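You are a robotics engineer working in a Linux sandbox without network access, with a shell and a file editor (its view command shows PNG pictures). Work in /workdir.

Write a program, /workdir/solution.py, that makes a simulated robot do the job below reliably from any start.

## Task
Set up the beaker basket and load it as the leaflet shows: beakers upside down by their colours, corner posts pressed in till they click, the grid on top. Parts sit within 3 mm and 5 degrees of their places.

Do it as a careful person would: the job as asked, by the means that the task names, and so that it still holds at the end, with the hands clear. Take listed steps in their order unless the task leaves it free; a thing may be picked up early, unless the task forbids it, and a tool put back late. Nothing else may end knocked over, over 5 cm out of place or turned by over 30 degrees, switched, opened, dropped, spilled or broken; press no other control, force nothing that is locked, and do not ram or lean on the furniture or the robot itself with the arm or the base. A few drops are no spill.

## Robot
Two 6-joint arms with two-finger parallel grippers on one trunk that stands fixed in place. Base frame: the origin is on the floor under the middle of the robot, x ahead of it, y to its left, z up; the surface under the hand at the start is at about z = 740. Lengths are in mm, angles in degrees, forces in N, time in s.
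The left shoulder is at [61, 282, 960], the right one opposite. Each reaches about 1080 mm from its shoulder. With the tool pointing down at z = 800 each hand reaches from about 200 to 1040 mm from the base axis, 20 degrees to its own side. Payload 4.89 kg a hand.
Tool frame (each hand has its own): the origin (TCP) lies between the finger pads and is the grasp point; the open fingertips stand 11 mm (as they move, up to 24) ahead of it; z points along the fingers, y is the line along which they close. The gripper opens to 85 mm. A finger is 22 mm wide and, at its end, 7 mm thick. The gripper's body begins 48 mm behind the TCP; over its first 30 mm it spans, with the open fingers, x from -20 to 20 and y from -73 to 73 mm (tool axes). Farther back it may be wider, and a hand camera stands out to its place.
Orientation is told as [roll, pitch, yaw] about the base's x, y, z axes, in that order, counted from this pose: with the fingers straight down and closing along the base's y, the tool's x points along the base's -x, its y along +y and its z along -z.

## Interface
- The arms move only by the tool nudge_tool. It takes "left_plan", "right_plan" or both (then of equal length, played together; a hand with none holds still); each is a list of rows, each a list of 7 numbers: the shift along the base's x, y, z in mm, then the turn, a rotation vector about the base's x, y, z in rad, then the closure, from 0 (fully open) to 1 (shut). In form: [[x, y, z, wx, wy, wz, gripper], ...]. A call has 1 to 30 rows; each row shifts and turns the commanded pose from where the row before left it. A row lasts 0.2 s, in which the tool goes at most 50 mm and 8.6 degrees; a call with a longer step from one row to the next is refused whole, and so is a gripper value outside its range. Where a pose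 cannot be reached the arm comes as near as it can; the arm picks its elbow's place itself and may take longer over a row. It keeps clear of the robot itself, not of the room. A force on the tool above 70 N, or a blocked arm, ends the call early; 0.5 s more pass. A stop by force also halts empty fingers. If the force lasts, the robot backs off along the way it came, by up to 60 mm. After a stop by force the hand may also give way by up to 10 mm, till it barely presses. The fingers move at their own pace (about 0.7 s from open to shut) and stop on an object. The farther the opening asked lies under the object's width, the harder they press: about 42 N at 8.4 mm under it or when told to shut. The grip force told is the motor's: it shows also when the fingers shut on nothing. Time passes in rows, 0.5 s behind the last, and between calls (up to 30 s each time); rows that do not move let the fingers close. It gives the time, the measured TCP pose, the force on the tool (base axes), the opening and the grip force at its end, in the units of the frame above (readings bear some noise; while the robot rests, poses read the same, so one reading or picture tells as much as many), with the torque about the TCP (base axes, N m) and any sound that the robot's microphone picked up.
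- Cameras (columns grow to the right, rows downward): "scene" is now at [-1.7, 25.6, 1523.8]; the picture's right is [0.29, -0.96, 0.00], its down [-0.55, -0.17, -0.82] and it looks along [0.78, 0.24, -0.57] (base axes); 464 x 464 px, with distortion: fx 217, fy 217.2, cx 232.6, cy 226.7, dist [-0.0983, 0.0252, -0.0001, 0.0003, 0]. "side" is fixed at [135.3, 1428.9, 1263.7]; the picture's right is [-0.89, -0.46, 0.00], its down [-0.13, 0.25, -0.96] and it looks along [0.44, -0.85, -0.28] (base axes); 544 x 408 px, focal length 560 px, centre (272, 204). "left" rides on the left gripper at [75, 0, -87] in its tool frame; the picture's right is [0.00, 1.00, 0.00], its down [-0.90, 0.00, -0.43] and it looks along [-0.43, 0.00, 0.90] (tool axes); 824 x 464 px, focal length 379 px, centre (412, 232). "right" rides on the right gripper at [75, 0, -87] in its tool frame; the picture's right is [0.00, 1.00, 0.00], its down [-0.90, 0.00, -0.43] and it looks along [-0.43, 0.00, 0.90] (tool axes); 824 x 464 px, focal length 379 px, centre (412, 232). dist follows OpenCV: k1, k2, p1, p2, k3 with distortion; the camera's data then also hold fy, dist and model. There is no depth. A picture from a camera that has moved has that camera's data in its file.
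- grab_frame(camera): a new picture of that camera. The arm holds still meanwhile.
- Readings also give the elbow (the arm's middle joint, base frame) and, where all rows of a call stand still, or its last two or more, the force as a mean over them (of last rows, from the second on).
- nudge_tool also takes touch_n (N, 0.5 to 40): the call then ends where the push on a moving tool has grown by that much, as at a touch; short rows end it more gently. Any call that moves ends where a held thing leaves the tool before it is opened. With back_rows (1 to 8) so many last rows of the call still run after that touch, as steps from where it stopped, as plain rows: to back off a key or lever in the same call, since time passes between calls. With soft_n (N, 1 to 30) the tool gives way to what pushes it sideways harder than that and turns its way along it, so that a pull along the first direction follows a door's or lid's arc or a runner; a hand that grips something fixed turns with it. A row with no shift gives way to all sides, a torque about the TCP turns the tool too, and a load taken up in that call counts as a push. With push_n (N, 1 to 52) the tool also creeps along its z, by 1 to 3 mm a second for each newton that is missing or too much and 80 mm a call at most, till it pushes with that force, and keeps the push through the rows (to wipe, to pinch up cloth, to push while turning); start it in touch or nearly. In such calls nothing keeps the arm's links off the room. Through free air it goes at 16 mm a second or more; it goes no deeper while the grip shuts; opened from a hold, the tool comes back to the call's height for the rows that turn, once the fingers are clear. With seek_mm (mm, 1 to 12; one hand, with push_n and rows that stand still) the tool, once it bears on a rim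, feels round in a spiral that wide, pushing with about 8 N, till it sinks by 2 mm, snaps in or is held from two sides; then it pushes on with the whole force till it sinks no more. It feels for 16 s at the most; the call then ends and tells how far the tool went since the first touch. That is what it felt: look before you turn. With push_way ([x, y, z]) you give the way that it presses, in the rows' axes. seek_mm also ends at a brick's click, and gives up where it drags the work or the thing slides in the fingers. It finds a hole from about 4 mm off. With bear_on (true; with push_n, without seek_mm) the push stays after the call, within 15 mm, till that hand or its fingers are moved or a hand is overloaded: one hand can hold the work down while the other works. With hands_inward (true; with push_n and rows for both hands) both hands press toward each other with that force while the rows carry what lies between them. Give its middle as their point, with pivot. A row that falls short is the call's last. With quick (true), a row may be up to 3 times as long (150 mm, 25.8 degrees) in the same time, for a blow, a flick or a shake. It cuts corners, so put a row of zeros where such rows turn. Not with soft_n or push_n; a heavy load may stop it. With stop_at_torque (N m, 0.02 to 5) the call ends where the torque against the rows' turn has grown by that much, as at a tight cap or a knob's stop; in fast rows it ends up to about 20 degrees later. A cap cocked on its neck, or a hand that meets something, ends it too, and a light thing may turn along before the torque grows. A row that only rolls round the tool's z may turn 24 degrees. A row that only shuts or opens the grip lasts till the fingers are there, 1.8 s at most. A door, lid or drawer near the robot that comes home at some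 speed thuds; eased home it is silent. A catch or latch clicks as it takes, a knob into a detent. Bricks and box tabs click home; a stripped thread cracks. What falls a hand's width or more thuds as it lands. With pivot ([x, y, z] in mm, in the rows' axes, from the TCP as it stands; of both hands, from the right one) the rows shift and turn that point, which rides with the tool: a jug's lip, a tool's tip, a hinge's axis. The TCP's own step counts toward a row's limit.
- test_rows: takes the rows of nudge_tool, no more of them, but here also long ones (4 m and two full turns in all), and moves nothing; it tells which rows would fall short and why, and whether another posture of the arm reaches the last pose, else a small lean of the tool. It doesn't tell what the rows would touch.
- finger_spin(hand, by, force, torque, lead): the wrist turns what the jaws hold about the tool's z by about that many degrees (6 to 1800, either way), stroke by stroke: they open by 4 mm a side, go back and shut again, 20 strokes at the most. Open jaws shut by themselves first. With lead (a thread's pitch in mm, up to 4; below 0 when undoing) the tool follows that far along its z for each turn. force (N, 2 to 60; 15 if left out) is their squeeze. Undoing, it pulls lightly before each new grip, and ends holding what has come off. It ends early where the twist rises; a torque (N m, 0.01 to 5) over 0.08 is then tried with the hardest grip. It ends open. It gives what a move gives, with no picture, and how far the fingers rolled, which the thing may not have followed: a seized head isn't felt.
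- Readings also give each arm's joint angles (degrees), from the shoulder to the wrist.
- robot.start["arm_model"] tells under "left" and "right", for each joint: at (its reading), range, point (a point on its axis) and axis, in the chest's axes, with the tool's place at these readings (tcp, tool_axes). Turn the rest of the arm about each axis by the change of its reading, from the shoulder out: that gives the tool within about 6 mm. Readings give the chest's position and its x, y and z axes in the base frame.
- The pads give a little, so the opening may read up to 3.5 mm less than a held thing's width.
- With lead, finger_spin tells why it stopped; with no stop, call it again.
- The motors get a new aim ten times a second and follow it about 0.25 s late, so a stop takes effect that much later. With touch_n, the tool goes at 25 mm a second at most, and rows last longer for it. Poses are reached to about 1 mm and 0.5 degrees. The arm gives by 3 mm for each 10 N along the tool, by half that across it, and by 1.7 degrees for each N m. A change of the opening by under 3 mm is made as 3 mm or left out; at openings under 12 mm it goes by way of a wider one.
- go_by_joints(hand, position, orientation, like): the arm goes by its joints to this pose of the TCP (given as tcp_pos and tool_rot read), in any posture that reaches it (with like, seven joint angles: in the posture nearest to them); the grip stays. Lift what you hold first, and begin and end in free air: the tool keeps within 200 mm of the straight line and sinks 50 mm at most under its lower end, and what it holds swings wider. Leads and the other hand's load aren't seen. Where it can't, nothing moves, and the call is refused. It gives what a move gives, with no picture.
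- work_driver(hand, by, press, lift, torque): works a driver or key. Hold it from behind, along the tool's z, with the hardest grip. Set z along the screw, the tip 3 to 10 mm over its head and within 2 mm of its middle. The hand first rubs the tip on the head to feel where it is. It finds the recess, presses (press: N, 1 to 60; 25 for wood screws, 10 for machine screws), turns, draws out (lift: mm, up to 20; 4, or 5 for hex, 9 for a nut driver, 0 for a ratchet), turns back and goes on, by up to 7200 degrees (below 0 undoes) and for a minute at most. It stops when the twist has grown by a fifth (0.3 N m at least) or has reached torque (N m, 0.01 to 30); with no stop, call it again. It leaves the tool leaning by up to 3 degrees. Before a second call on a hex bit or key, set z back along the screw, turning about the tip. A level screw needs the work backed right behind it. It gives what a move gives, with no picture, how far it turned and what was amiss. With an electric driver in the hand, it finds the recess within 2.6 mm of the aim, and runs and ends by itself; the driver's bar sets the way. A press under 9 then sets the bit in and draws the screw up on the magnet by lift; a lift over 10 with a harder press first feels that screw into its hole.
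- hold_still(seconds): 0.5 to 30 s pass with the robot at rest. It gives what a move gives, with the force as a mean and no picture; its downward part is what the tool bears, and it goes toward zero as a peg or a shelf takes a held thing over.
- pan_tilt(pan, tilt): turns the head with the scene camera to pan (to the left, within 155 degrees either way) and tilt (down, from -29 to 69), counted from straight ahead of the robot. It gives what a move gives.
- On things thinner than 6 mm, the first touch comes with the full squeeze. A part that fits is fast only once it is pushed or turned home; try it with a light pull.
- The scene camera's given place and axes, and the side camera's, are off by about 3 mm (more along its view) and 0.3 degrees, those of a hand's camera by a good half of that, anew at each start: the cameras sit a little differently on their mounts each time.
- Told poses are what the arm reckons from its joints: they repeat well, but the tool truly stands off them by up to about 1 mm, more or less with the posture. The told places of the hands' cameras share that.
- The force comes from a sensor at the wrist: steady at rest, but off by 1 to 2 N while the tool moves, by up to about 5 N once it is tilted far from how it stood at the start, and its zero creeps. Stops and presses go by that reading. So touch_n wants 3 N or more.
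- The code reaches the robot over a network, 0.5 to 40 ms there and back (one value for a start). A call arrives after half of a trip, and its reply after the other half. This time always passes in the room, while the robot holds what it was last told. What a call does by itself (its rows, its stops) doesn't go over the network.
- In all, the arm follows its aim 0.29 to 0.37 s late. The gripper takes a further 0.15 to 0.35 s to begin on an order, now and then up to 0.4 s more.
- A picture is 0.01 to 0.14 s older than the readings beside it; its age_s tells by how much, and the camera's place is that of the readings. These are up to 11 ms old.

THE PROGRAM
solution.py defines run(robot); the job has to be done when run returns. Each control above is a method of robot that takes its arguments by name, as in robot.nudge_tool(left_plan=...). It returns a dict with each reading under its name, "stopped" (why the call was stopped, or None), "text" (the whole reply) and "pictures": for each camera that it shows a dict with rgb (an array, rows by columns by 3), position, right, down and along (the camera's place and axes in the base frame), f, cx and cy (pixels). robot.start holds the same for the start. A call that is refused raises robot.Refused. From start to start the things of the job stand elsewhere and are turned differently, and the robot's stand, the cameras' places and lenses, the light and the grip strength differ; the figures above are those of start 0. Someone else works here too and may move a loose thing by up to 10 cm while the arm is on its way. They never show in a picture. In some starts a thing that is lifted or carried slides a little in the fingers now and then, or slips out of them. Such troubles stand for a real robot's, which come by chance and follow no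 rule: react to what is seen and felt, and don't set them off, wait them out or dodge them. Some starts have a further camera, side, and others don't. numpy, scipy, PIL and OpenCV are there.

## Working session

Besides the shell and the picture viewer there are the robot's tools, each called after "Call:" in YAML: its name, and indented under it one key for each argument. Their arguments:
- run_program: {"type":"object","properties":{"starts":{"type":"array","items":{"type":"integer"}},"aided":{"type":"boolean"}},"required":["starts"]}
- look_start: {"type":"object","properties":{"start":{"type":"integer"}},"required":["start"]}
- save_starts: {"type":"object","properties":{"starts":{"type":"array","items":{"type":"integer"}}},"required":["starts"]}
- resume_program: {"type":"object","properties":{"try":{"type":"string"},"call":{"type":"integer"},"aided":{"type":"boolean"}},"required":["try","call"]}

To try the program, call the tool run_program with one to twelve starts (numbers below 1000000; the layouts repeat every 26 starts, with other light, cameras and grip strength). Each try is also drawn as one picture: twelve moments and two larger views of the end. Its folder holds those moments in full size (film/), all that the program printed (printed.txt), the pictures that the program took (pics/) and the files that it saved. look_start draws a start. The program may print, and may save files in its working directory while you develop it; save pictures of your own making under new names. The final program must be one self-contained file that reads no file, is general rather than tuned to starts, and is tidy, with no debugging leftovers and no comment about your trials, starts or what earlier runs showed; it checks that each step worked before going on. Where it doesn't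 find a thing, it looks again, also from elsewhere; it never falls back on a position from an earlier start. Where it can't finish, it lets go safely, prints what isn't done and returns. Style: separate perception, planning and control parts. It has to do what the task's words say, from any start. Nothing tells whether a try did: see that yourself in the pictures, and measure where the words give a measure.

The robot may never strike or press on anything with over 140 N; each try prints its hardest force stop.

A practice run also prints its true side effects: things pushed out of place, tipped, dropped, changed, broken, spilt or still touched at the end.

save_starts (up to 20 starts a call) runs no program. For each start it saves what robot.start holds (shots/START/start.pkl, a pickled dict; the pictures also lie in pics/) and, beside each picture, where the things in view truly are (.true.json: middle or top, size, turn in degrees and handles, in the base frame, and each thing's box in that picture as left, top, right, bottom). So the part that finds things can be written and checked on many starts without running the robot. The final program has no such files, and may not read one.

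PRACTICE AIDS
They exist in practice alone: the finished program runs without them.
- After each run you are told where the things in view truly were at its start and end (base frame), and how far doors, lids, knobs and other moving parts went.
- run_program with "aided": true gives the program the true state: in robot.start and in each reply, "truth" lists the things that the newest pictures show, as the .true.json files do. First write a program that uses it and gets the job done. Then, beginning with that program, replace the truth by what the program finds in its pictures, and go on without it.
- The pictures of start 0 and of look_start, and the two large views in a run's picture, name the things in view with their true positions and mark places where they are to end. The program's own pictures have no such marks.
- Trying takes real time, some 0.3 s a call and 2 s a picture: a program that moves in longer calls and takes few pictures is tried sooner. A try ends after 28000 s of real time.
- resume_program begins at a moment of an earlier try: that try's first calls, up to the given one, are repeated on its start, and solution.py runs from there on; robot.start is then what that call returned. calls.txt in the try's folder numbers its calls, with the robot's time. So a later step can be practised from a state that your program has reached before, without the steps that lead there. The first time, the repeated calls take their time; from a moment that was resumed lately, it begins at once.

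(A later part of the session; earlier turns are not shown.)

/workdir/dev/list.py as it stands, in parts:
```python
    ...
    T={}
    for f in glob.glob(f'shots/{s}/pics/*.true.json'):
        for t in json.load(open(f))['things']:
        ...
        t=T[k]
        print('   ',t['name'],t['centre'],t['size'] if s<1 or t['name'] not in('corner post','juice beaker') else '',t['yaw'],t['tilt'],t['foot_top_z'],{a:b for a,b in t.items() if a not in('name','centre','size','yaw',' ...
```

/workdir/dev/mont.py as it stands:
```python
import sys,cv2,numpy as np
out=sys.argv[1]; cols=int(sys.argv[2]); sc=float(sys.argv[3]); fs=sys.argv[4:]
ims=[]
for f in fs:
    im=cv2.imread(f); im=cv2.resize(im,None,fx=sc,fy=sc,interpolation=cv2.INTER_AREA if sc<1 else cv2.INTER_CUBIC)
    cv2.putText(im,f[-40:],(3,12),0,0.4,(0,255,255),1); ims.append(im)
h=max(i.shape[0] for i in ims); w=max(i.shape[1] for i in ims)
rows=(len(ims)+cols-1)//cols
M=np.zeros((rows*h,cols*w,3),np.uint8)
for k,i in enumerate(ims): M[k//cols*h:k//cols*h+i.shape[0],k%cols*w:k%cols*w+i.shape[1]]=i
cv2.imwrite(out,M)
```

View /tmp/m.png

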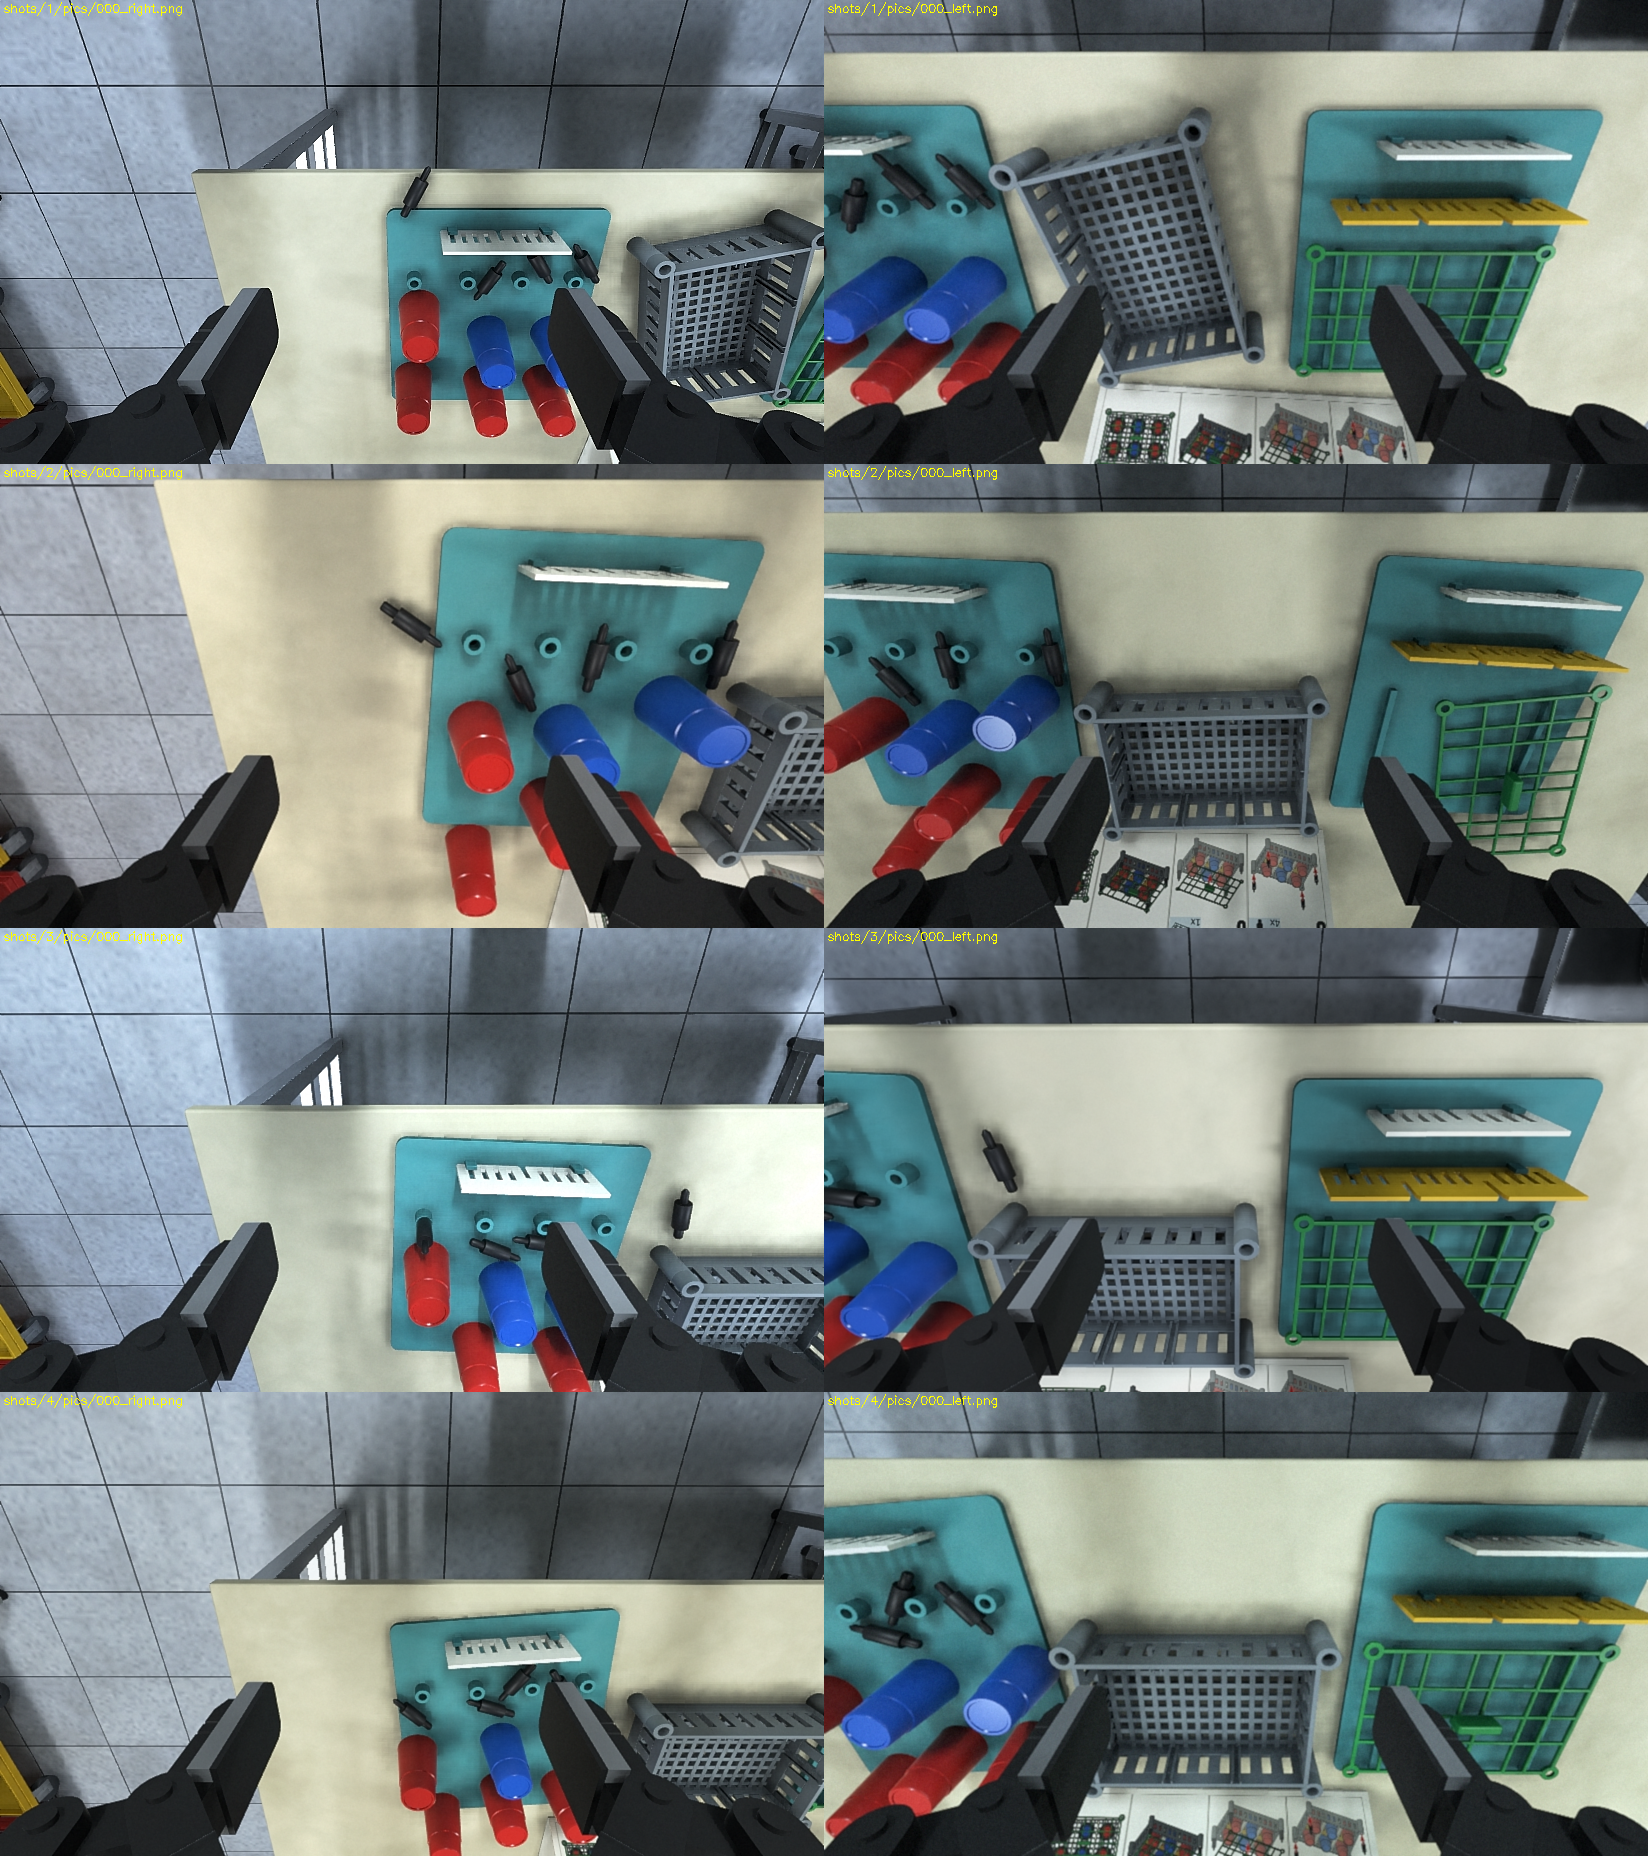

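```bash
cd /workdir; cat > dev/map.py <<'E'
import json,glob,pickle,cv2,numpy as np
def draw(s):
    T={}
    for f in glob.glob(f'shots/{s}/pics/*.true.json'):
        for t in json.load(open(f))['things']:
            T[(t['name'],tuple(t['centre']))]=t
    k=0.36
    im=np.full((int(650*k),int(1350*k),3),255,np.uint8)
    P=lambda x,y:(int((850-y)*k),int((1180-x)*k))
    for x in range(600,1200,100): cv2.line(im,P(x,850),P(x,-500),(230,230,230))
    cv2.line(im,P(500,0),P(1200,0),(200,200,200))
    for t in T.values():
        c=np.array(t['centre']);a=np.radians(t['yaw']);sx,sy,sz=t['size']
        col={'juice beaker':(0,0,255),'corner post':(0,0,0),'hold-down grid':(0,160,0),'long divider':(0,180,220),'short divider':(200,0,200),'beaker basket':(100,100,100)}.get(t['name'],(200,200,0))
        if t['name']=='juice beaker': cv2.circle(im,P(*c[:2]),int(29*k),col,1)
        else:
            if t['name']=='corner post' and t['tilt']>45: sx,sy=18,68
            u=np.array([np.cos(a),np.sin(a)]);v=np.array([-u[1],u[0]])
            cv2.polylines(im,[np.array([P(*(c[:2]+i*u*sx/2+j*v*sy/2)) for i,j in((1,1),(1,-1),(-1,-1),(-1,1))])],True,col,1)
        if t['tilt'] not in (0,90) or (t['tilt']==90 and t['name']!='corner post'): cv2.putText(im,str(t['tilt']),P(*c[:2]),0,0.45,(255,0,0),1)
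    cv2.putText(im,f"{s} n={len(T)}",(3,14),0,0.5,(0,0,0),1); cv2.rectangle(im,(0,0),(im.shape[1]-1,im.shape[0]-1),(0,0,0))
    return im
ims=[draw(s) for s in range(26)]; ims+= [ims[0]*0]*2
cv2.imwrite('/tmp/m.png',np.vstack([np.hstack(ims[i:i+4]) for i in range(0,28,4)]))
E
python3 dev/map.py; grep -E 'divider|hold-down' dev/list.txt | grep -v -E ' 0 \[748.0, 804.0\]| 0 \[757.0, 784.0\]'; grep -E 'juice' dev/list.txt | grep -v -E ' 0 \[748.0, 833.0\]';  grep -E 'post' dev/list.txt | grep -v -E ' 90 \[74[68].0'
```

```text
    hold-down grid [882.0, 594.0, 770.0] [267.0, 191.0, 27.0] 8.0 4 [748.0, 792.0] 
    hold-down grid [915.0, 496.0, 767.0] [267.0, 191.0, 27.0] 174.0 4 [747.0, 787.0] 
    hold-down grid [820.0, 524.0, 770.0] [267.0, 191.0, 27.0] -90.0 0 [756.0, 784.0] 
    hold-down grid [867.0, 527.0, 768.0] [267.0, 191.0, 27.0] -177.0 4 [747.0, 789.0] 
    hold-down grid [855.0, 530.0, 768.0] [267.0, 191.0, 27.0] 97.0 3 [748.0, 789.0] 
    juice beaker [960.0, -186.0, 786.0]  -69.0 8 [739.0, 834.0] 
    juice beaker [1090.0, -103.0, 782.0]  -14.0 0 [740.0, 825.0] 
    juice beaker [784.0, -348.0, 788.0]  55.0 15 [737.0, 840.0] 
    juice beaker [984.0, -279.0, 782.0]  112.0 0 [740.0, 825.0] 
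    juice beaker [1002.0, -215.0, 787.0]  -153.0 11 [738.0, 837.0] 
    juice beaker [832.0, -149.0, 788.0]  124.0 13 [737.0, 839.0] 
    juice beaker [779.0, -152.0, 788.0]  -99.0 13 [739.0, 836.0] 
    juice beaker [1031.0, -238.0, 782.0]  129.0 0 [740.0, 825.0] 
    juice beaker [1006.0, -135.0, 787.0]  -147.0 11 [738.0, 837.0] 
    juice beaker [955.0, -179.0, 787.0]  -25.0 11 [738.0, 837.0] 
    corner post [631.0, -98.0, 750.0]  54.0 96 [735.0, 766.0] 
    corner post [680.0, -255.0, 750.0]  139.0 86 [735.0, 765.0] 
    corner post [686.0, 89.0, 749.0]  -81.0 90 [738.0, 760.0] 
    corner post [687.0, -214.0, 783.0]  -92.0 0 [749.0, 817.0] 
    corner post [646.0, -356.0, 750.0]  47.0 86 [737.0, 763.0] 
    corner post [706.0, -270.0, 749.0]  92.0 90 [736.0, 762.0] 
    corner post [622.0, -266.0, 757.0]  97.0 91 [746.0, 768.0] 
    corner post [681.0, 11.0, 749.0]  -46.0 90 [736.0, 761.0] 
    corner post [695.0, -150.0, 750.0]  40.0 86 [736.0, 764.0] 
    corner post [725.0, 133.0, 757.0]  94.0 90 [744.0, 769.0] 
    corner post [565.0, -146.0, 749.0]  -120.0 91 [738.0, 760.0] 
    corner post [747.0, -236.0, 750.0]  150.0 86 [739.0, 762.0] 
    corner post [766.0, -118.0, 757.0]  -20.0 90 [747.0, 767.0] 
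    corner post [695.0, -335.0, 749.0]  96.0 90 [739.0, 759.0] 
    corner post [707.0, 111.0, 750.0]  106.0 86 [737.0, 763.0] 
    corner post [778.0, -270.0, 749.0]  120.0 90 [737.0, 761.0] 
    corner post [658.0, -334.0, 749.0]  71.0 90 [738.0, 760.0] 
    corner post [732.0, -209.0, 757.0]  -71.0 90 [744.0, 769.0] 
    corner post [683.0, -42.0, 757.0]  -8.0 90 [747.0, 767.0] 
    corner post [672.0, -138.0, 757.0]  2.0 90 [745.0, 769.0] 
    corner post [683.0, 85.0, 749.0]  -109.0 90 [736.0, 761.0] 
    corner post [702.0, -200.0, 783.0]  -90.0 0 [749.0, 817.0] 
    corner post [610.0, -205.0, 749.0]  -119.0 90 [737.0, 762.0] 
    corner post [753.0, -331.0, 749.0]  103.0 90 [738.0, 760.0] 
```

View /tmp/m.png

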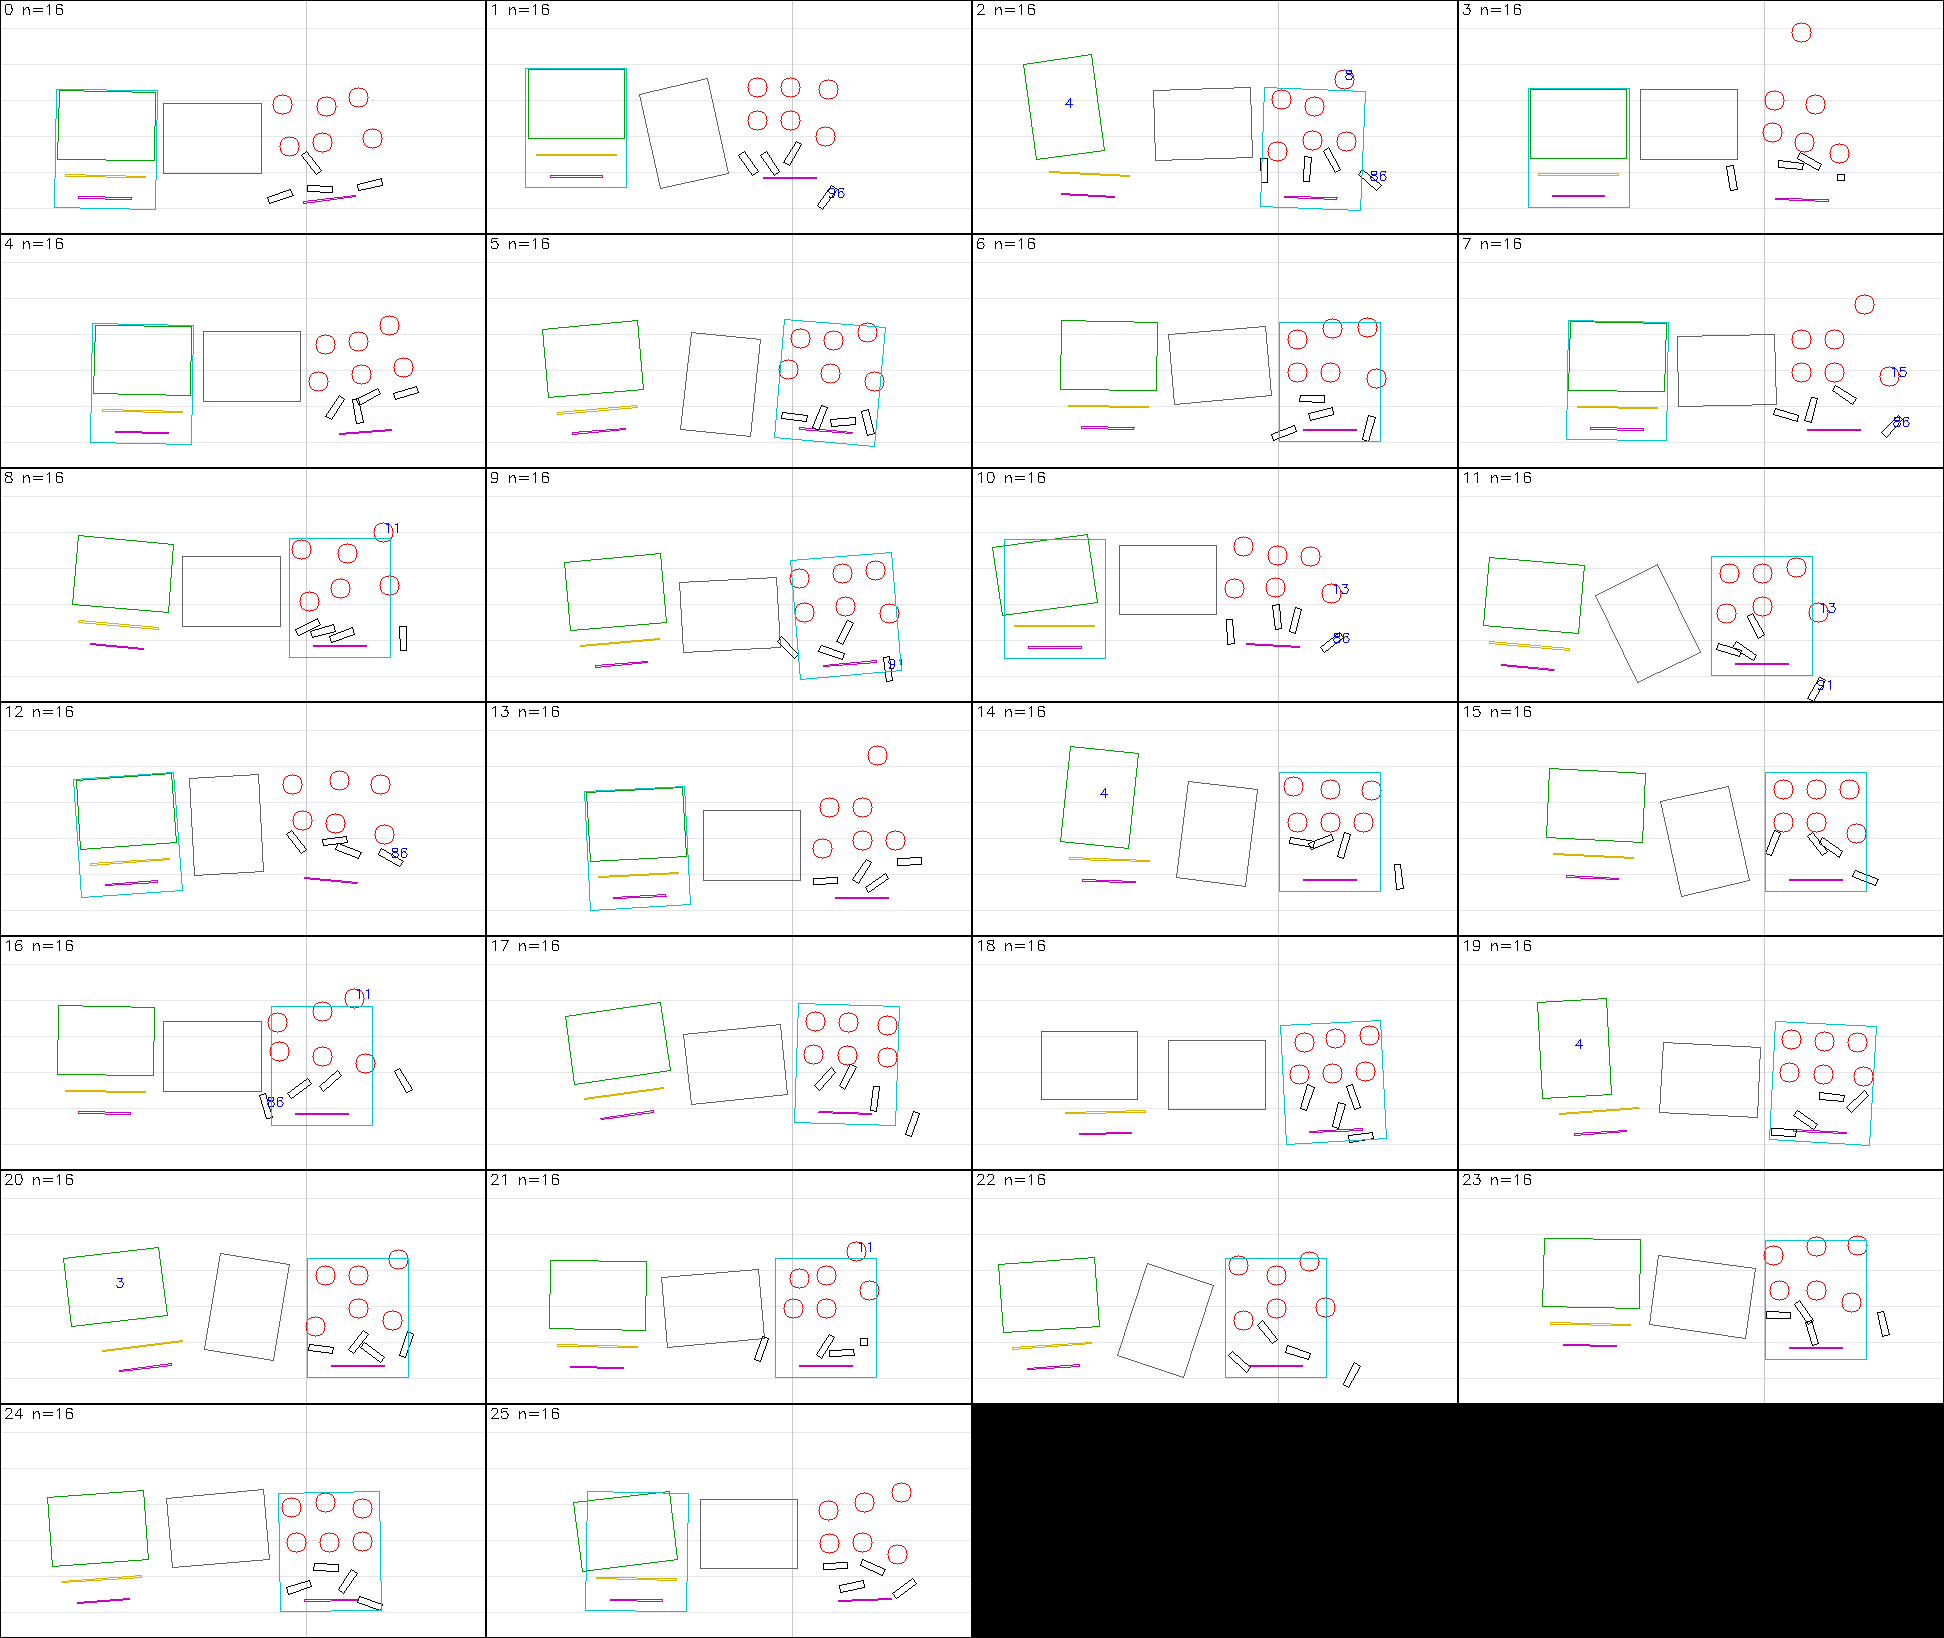

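```bash
cd /workdir; cat > dev/base0.py <<'E'
import numpy as np, cv2, pickle
from scipy.spatial.transform import Rotation as Rot
R0=np.diag([-1.,1,-1])
def ori(r,p,y): return Rot.from_euler('xyz',[r,p,y],degrees=True).as_matrix()@R0
class B:
    def __init__(s,robot):
        s.r=robot; s.last=robot.start; s.g={'left':0.,'right':0.}
    def pose(s,h): return np.array(s.last[h+'_tcp_pos']),ori(*s.last[h+'_tool_rot'])
    def move(s,h,p,R=None,g=None,step=40,**kw):
        p0,Ra=s.pose(h)
        if R is None: R=Ra
        if g is not None: s.g[h]=g
        d=np.array(p)-p0; w=Rot.from_matrix(R@Ra.T).as_rotvec()
        n=int(max(1,np.ceil(np.linalg.norm(d)/step),np.ceil(np.degrees(np.linalg.norm(w))/8)))
        rows=[[*map(float,d/n),*map(float,w/n),s.g[h]]]*n
        for i in range(0,n,30): s.last=s.r.nudge_tool(**{h+'_plan':rows[i:i+30]},**kw)
        return s.last
    def look(s,h,target,dist,elev,az):
        # camera looks at target; elev below horizontal
        R=ori(0,-(64.5-elev),az)
        al=R@np.array([-.4317,0,.902])
        c=np.array(target)-al*dist
        s.move(h,c-R@np.array([75,0,-87]),R)
        r=s.r.grab_frame(camera=h)
        print(h,target,s.last[h+'_tcp_pos'],s.last[h+'_tool_rot'],s.last['stopped'],s.last[h+'_joint angles'])
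        return r
E
cat dev/base0.py > solution.py; cat >> solution.py <<'E'
def run(robot):
    b=B(robot)
    r=b.move('left',[699,288,1050]); print(r['text'], list(r), list(r['pictures']))
    r=b.look('left',[1010,260,860],300,30,0); print(r['text'], list(r), list(r['pictures'])); print(r.get('truth'))
    b.look('left',[1020,350,880],215,30,0)
    b.look('left',[1020,170,880],215,30,0)
    b.look('left',[990,170,820],215,45,0)
    b.look('left',[990,350,820],215,45,0)
    b.look('left',[795,260,800],200,64.5,0)
    b.look('left',[795,260,800],200,90,0)
    b.look('left',[795,360,800],180,64.5,90)
    b.look('left',[690,557,790],200,50,0)
    b.look('left',[630,557,790],200,45,0)
    b.look('left',[831,554,770],220,90,0)
    b.look('left',[831,554,770],200,55,0)
    b.move('left',[600,500,1050],ori(0,0,0))
    b.look('right',[634,71,757],220,90,0)
    b.look('right',[634,71,757],165,90,20)
    b.look('right',[634,71,757],250,90,20)
    b.look('right',[794,-184,790],220,45,0)
    b.look('right',[794,-184,790],220,45,60)
    b.look('right',[794,-184,790],200,20,60)
E
```

```text
(no output)
```

Call:
run_program:
  starts: [0]
  aided: true

```text
start 0: the program ran to its end; ended at 37 s after 38 calls; force stops 0; side effects: none; picture: runs/004_start0/film.png
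truly, at the start (base frame, mm): beaker basket middle [795.0, 260.0, 772.0], turned -90.0 degrees; long divider middle [690.0, 557.0, 776.0], turned -91.0 degrees; short divider middle [630.0, 559.0, 776.0], turned -91.0 degrees; short divider middle [626.0, -65.0, 776.0], turned -83.0 degrees; juice beaker middle [883.0, -57.0, 790.0], turned -69.0 degrees; juice beaker middle [774.0, 45.0, 790.0], turned -83.0 degrees; juice beaker middle [794.0, -184.0, 790.0], turned 31.0 degrees; juice beaker middle [909.0, -145.0, 790.0], turned -103.0 degrees; juice beaker middle [785.0, -47.0, 790.0], turned -83.0 degrees; juice beaker middle [889.0, 65.0, 790.0], turned -6.0 degrees; hold-down grid middle [831.0, 554.0, 770.0], turned -91.0 degrees; corner post middle [634.0, 71.0, 757.0], turned 19.0 degrees; corner post middle [728.0, -15.0, 757.0], turned -51.0 degrees; corner post middle [655.0, -39.0, 757.0], turned -2.0 degrees; corner post middle [667.0, -177.0, 757.0], turned 12.0 degrees; beaker basket grid board middle [765.0, 555.0, 752.0], turned -91.0 degrees
truly, at the end (base frame, mm): beaker basket middle [795.0, 260.0, 772.0], turned -90.0 degrees; long divider middle [690.0, 557.0, 776.0], turned -91.0 degrees; short divider middle [630.0, 559.0, 776.0], turned -91.0 degrees; short divider middle [626.0, -65.0, 776.0], turned -83.0 degrees; juice beaker middle [883.0, -57.0, 790.0], turned -69.0 degrees; juice beaker middle [774.0, 45.0, 790.0], turned -83.0 degrees; juice beaker middle [794.0, -184.0, 790.0], turned 31.0 degrees; juice beaker middle [909.0, -145.0, 790.0], turned -103.0 degrees; juice beaker middle [785.0, -47.0, 790.0], turned -83.0 degrees; juice beaker middle [889.0, 65.0, 790.0], turned -6.0 degrees; hold-down grid middle [831.0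, 554.0, 770.0], turned -91.0 degrees; corner post middle [634.0, 71.0, 757.0], turned 19.0 degrees; corner post middle [728.0, -15.0, 757.0], turned -51.0 degrees; corner post middle [655.0, -39.0, 757.0], turned -2.0 degrees; corner post middle [667.0, -177.0, 757.0], turned 12.0 degrees; beaker basket beaker board middle [760.0, -50.0, 752.0], turned -83.0 degrees
 'yaw': 19.0, 'tilt': 90, 'foot_top_z': [746.0, 767.0]}, {'name': 'corner post', 'centre': [728.0, -15.0, 757.0], 'size': [18.0, 18.0, 68.0], 'yaw': -51.0, 'tilt': 90, 'foot_top_z': [746.0, 767.0]}, {'name': 'corner post', 'centre': [655.0, -39.0, 757.0], 'size': [18.0, 18.0, 68.0], 'yaw': -2.0, 'tilt': 90, 'foot_top_z': [746.0, 767.0]}, {'name': 'corner post', 'centre': [667.0, -177.0, 757.0], 'size': [18.0, 18.0, 68.0], 'yaw': 12.0, 'tilt': 90, 'foot_top_z': [746.0, 767.0]}, {'name': 'beaker basket leaflet', 'centre': [1050.0, 361.0, 873.0], 'size': [420.0, 193.0, 265.0], 'yaw': -89.0, 'tilt': 0, 'foot_top_z': [740.0, 1005.0]}]
left [1020, 350, 880] [945.8, 351.0, 958.1] [0.0, -34.5, 0.0] None [-5.0, 44.8, 0.0, 69.3, 148.5, 87.2, -4.1]
left [1020, 170, 880] [944.4, 170.1, 957.0] [0.2, -34.5, 0.0] None [8.8, 49.9, 0.0, 59.9, 144.0, 95.1, 7.3]
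left [990, 170, 820] [937.5, 169.8, 916.2] [-0.2, -19.7, -0.1] None [8.1, 55.0, 0.0, 48.7, 123.2, 92.5, 7.6]
left [990, 350, 820] [937.6, 349.8, 914.2] [-0.3, -19.7, -0.1] None [-4.7, 49.4, 0.0, 59.5, 128.6, 88.1, -4.5]
left [795, 260, 800] [783.3, 260.1, 893.6] [0.1, 0.1, 0.2] None [2.1, 39.2, 0.0, 73.8, 112.9, 90.1, 2.3]
left [795, 260, 800] [825.6, 259.6, 889.2] [0.1, 25.3, 0.1] None [1.7, 67.3, 0.0, 18.9, 60.8, 89.3, 1.6]
left [795, 360, 800] [794.0, 357.0, 874.2] [-0.1, 0.4, 89.9] None [-5.7, 39.7, 0.0, 76.2, 115.9, 89.6, 84.2]
left [690, 557, 790] [656.0, 557.3, 878.5] [0.4, -14.8, -0.2] None [-28.3, 20.8, 0.0, 112.2, 146.3, 83.4, -27.6]
left [630, 557, 790] [588.8, 557.0, 874.1] [-0.4, -19.4, 0.1] None [-33.7, 13.6, 0.0, 126.0, 155.7, 79.1, -32.1]
left [831, 554, 770] [851.4, 554.1, 878.2] [0.3, 23.8, 0.2] None [-17.1, 75.4, 0.0, 4.1, 56.7, 97.0, -15.5]
left [831, 554, 770] [803.9, 554.6, 860.1] [0.0, -9.1, 0.2] None [-21.5, 39.7, 0.0, 81.4, 129.6, 86.7, -21.1]
right [634, 71, 757] [664.3, 70.8, 866.1] [-0.2, 25.3, 0.0] None [25.8, 60.5, 0.0, 36.2, 73.5, 79.5, 23.6]
right [634, 71, 757] [661.9, 81.5, 811.4] [0.1, 25.5, 20.2] None [28.8, 67.5, 0.0, 29.9, 72.1, 86.3, 7.8]
right [634, 71, 757] [661.9, 81.0, 896.6] [0.0, 25.4, 20.1] None [28.7, 66.5, 0.0, 19.4, 60.8, 86.3, 7.8]
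right [794, -184, 790] [738.7, -184.4, 888.0] [0.2, -19.1, -0.2] None [9.4, 31.7, 0.0, 95.6, 146.1, 92.9, 9.0]
right [794, -184, 790] [766.0, -232.8, 887.6] [0.0, -19.6, 60.0] None [-1.5, 33.7, 0.0, 89.5, 132.9, 72.9, -60.0]
right [794, -184, 790] [756.8, -246.9, 849.1] [-0.2, -44.3, 60.0] None [-10.1, 37.5, 0.0, 104.0, 160.1, 49.0, -63.1]
```

```bash
cd /workdir; ls runs/004_start0 runs/004_start0/pics | head -150 | tr '\n' ' '; head -c 2600 runs/004_start0/printed.txt; head -5 runs/004_start0/calls.txt | cut -c1-300
```

```text
runs/004_start0: calls.txt film film.png pics printed.txt solution.py  runs/004_start0/pics: 000_left.json 000_left.png 000_right.json 000_right.png 000_scene.json 000_scene.png 000_side.json 000_side.png 003_left.json 003_left.png 005_left.json 005_left.png 008_left.json 008_left.png 010_left.json 010_left.png 012_left.json 012_left.png 014_left.json 014_left.png 017_left.json 017_left.png 019_left.json 019_left.png 022_left.json 022_left.png 024_left.json 024_left.png 026_left.json 026_left.png 029_left.json 029_left.png 032_right.json 032_right.png 035_right.json 035_right.png 037_right.json 037_right.png 039_right.json 039_right.png 042_right.json 042_right.png 044_right.json 044_right.png time_s: 1.6
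left_tcp_pos: [698.9, 288.7, 1049.7]
left_tool_rot: [0.0, 0.0, 0.0]
left_ft_force: [-0.1, -0.4, -1.0]
left_torque: [0.05, -0.03, -0.01]
left_grip_width: 85.3
left_finger_force: 0.0
left_joint angles: [-0.2, 20.9, 0.0, 78.7, 99.6, 90.0, -0.3]
left_elbow: [212.1, 413.8, 1356.9]
right_tcp_pos: [542.9, -139.2, 1096.3]
right_tool_rot: [0.1, 0.0, -0.2]
right_ft_force: [0.0, 0.1, 0.1]
right_torque: [-0.01, 0.0, 0.0]
right_grip_width: 85.3
right_finger_force: 0.1
right_joint angles: [16.3, 7.1, 0.0, 89.3, 96.4, 89.9, 16.4]
right_elbow: [108.2, -399.1, 1382.1]
left joints allow a turn about the tool's z of: [170.0, -170.0]
chest position: [-0.1, -0.1, 960.0]
chest axes: [[1.0, 0.0, 0.0], [0.0, 1.0, 0.0], [0.0, 0.0, 1.0]]
head pan, tilt: [16.9, 35.0] ['stopped', 'text', 'time_s', 'left_tcp_pos', 'left_tool_rot', 'left_ft_force', 'left_torque', 'left_grip_width', 'left_finger_force', 'left_joint angles', 'left_elbow', 'right_tcp_pos', 'right_tool_rot', 'right_ft_force', 'right_torque', 'right_grip_width', 'right_finger_force', 'right_joint angles', 'right_elbow', "left joints allow a turn about the tool's z of", 'chest position', 'chest axes', 'head pan, tilt', 'truth', 'pictures'] []
left [1010, 260, 860] [860.0, 258.8, 980.7] [0.1, -34.4, 0.0] None [2.4, 34.6, 0.0, 83.6, 152.6, 91.4, 2.0]
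taken ['stopped', 'text', 'taken', 'truth', 'pictures'] ['left']
[{'name': 'beaker basket', 'centre': [795.0, 260.0, 772.0], 'size': [270.0, 194.0, 64.0], 'yaw': -90.0, 'tilt': 0, 'foot_top_z': [740.0, 804.0]}, {'name': 'long divider', 'centre': [690.0, 557.0, 776.0], 'size': [222.0, 4.0, 56.0], 'yaw': -91.0, 'tilt': 0, 'foot_top_z': [748.0, 804.0]}, {'name': 'short divider', 'centre': [630.0, 559.0, 776.0], 'size': [146.0, 4.0, 56.0], 'yaw': -91.0, 'tilt': 0, 'foot_top_z': [748.0, 804.0]}, {'name': 'short divider', 'centre': [626.0, -65.0, 776.0], 'size': [146.0, 4.0, 56.0], 'yaw': -83.0, 'tilt': 0, 'foot_top_z': [748.0, 804.0]}, {'name': 'juice beaker', 'centre': [883.0, -57.0, 790.0], 'size': [58.0, 58.0, 85.0], 'yaw': -69.0, 'tilt': 0, 'foot_top_z': [748.0, 833.0]}, {'name': 'juice beaker', 'centre': [774.0, 45.0, 790.0], 'size': [58.0, 58.0, 85.0], 'yaw': -83.0, 'tilt': 0, 'foot_top_z': [748.0, 833.0]}, {'name': 'juice beaker', 'centre': [794.0, -184.0, 790.0], 'size': [58.0, 58.0, 85.0], 'yaw': 31.0, 'tilt': 0, 'foot_top_z': [748.0, 833.0]}, {'name': 'juice beaker', 'centre': [909.0, -145.0, 790.0], 'size': [58.0, 58.0, 85.0], 'yaw': -103.0, 'tilt': 0, 'foot_top_z': [748.0, 833.0]}, {'name': 'juice beaker', 'centre': [785.0, -47.0, 790.0], 'size': [58.0, 58.0, 1 1.6 s nudge_tool
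2 3.2 s nudge_tool
3 3.2 s grab_frame
4 4.7 s nudge_tool
5 4.7 s grab_frame
```

```bash
cd /workdir; python3 - <<'E'
import cv2,numpy as np
ims=[cv2.resize(cv2.rotate(cv2.imread(f'runs/004_start0/pics/{n:03d}_left.png'),cv2.ROTATE_180),None,fx=2,fy=2,interpolation=cv2.INTER_CUBIC) for n in (5,12)]
cv2.imwrite('/tmp/m.png',np.vstack(ims))
E
```

```text
(no output)
```

View /tmp/m.png

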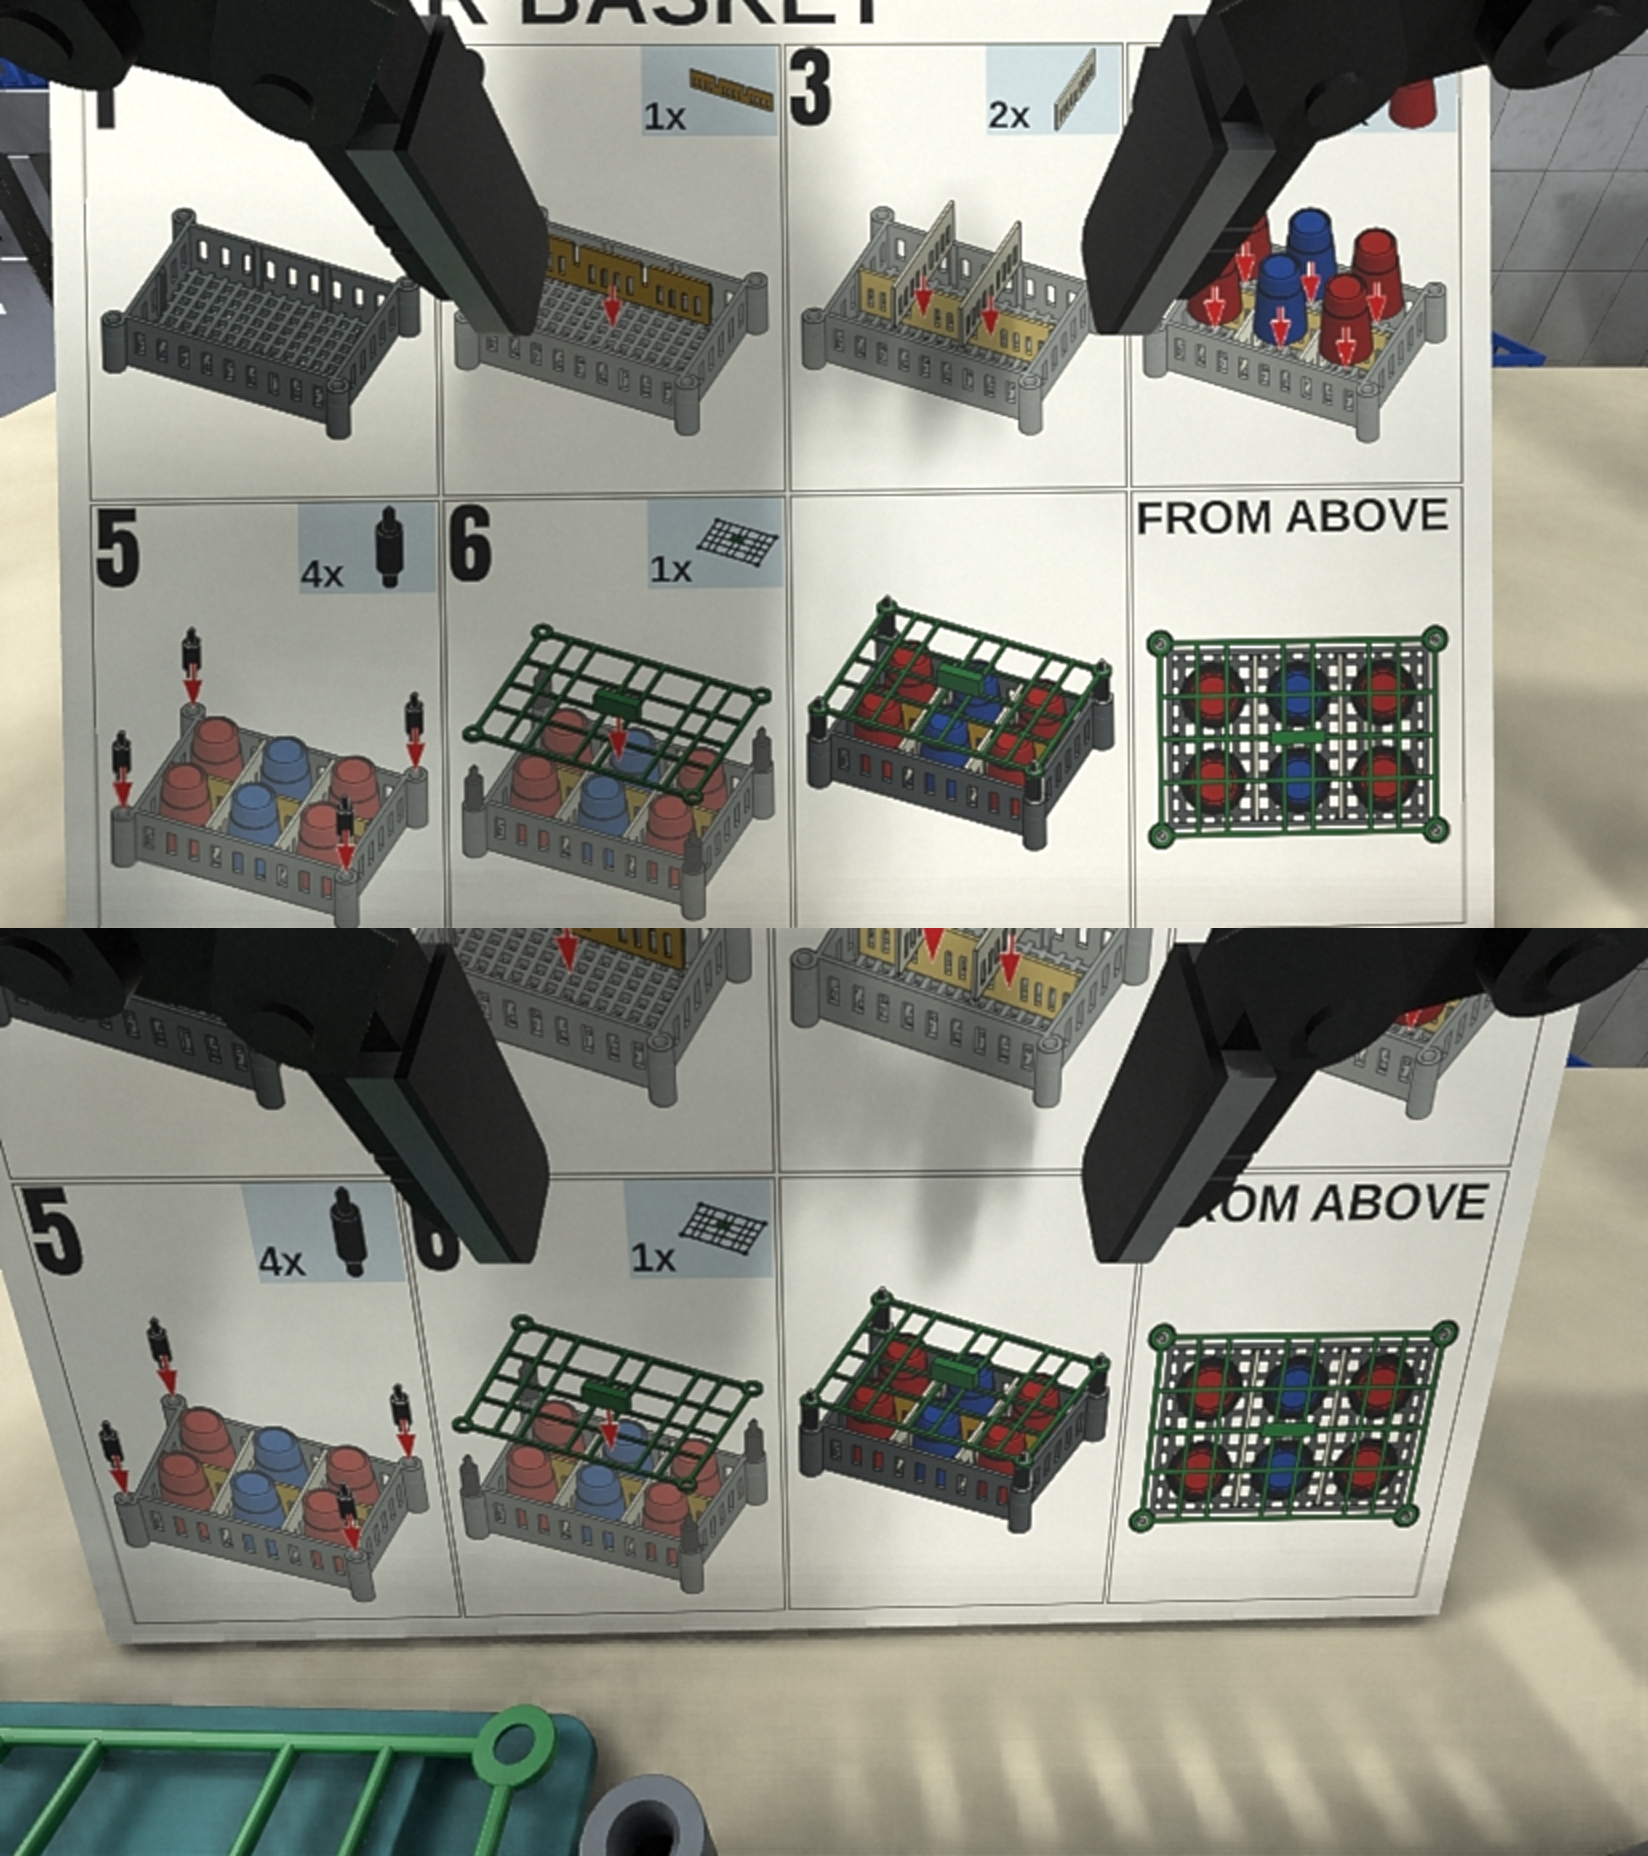

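```bash
cd /workdir; python3 dev/mont.py /tmp/m.png 2 1.2 runs/004_start0/pics/0{14,17,19,22,24,26}_left.png;  python3 dev/mont.py /tmp/m2.png 2 1.2 runs/004_start0/pics/029_left.png runs/004_start0/pics/0{32,35,39,42,44}_right.png
```

```text
(no output)
```

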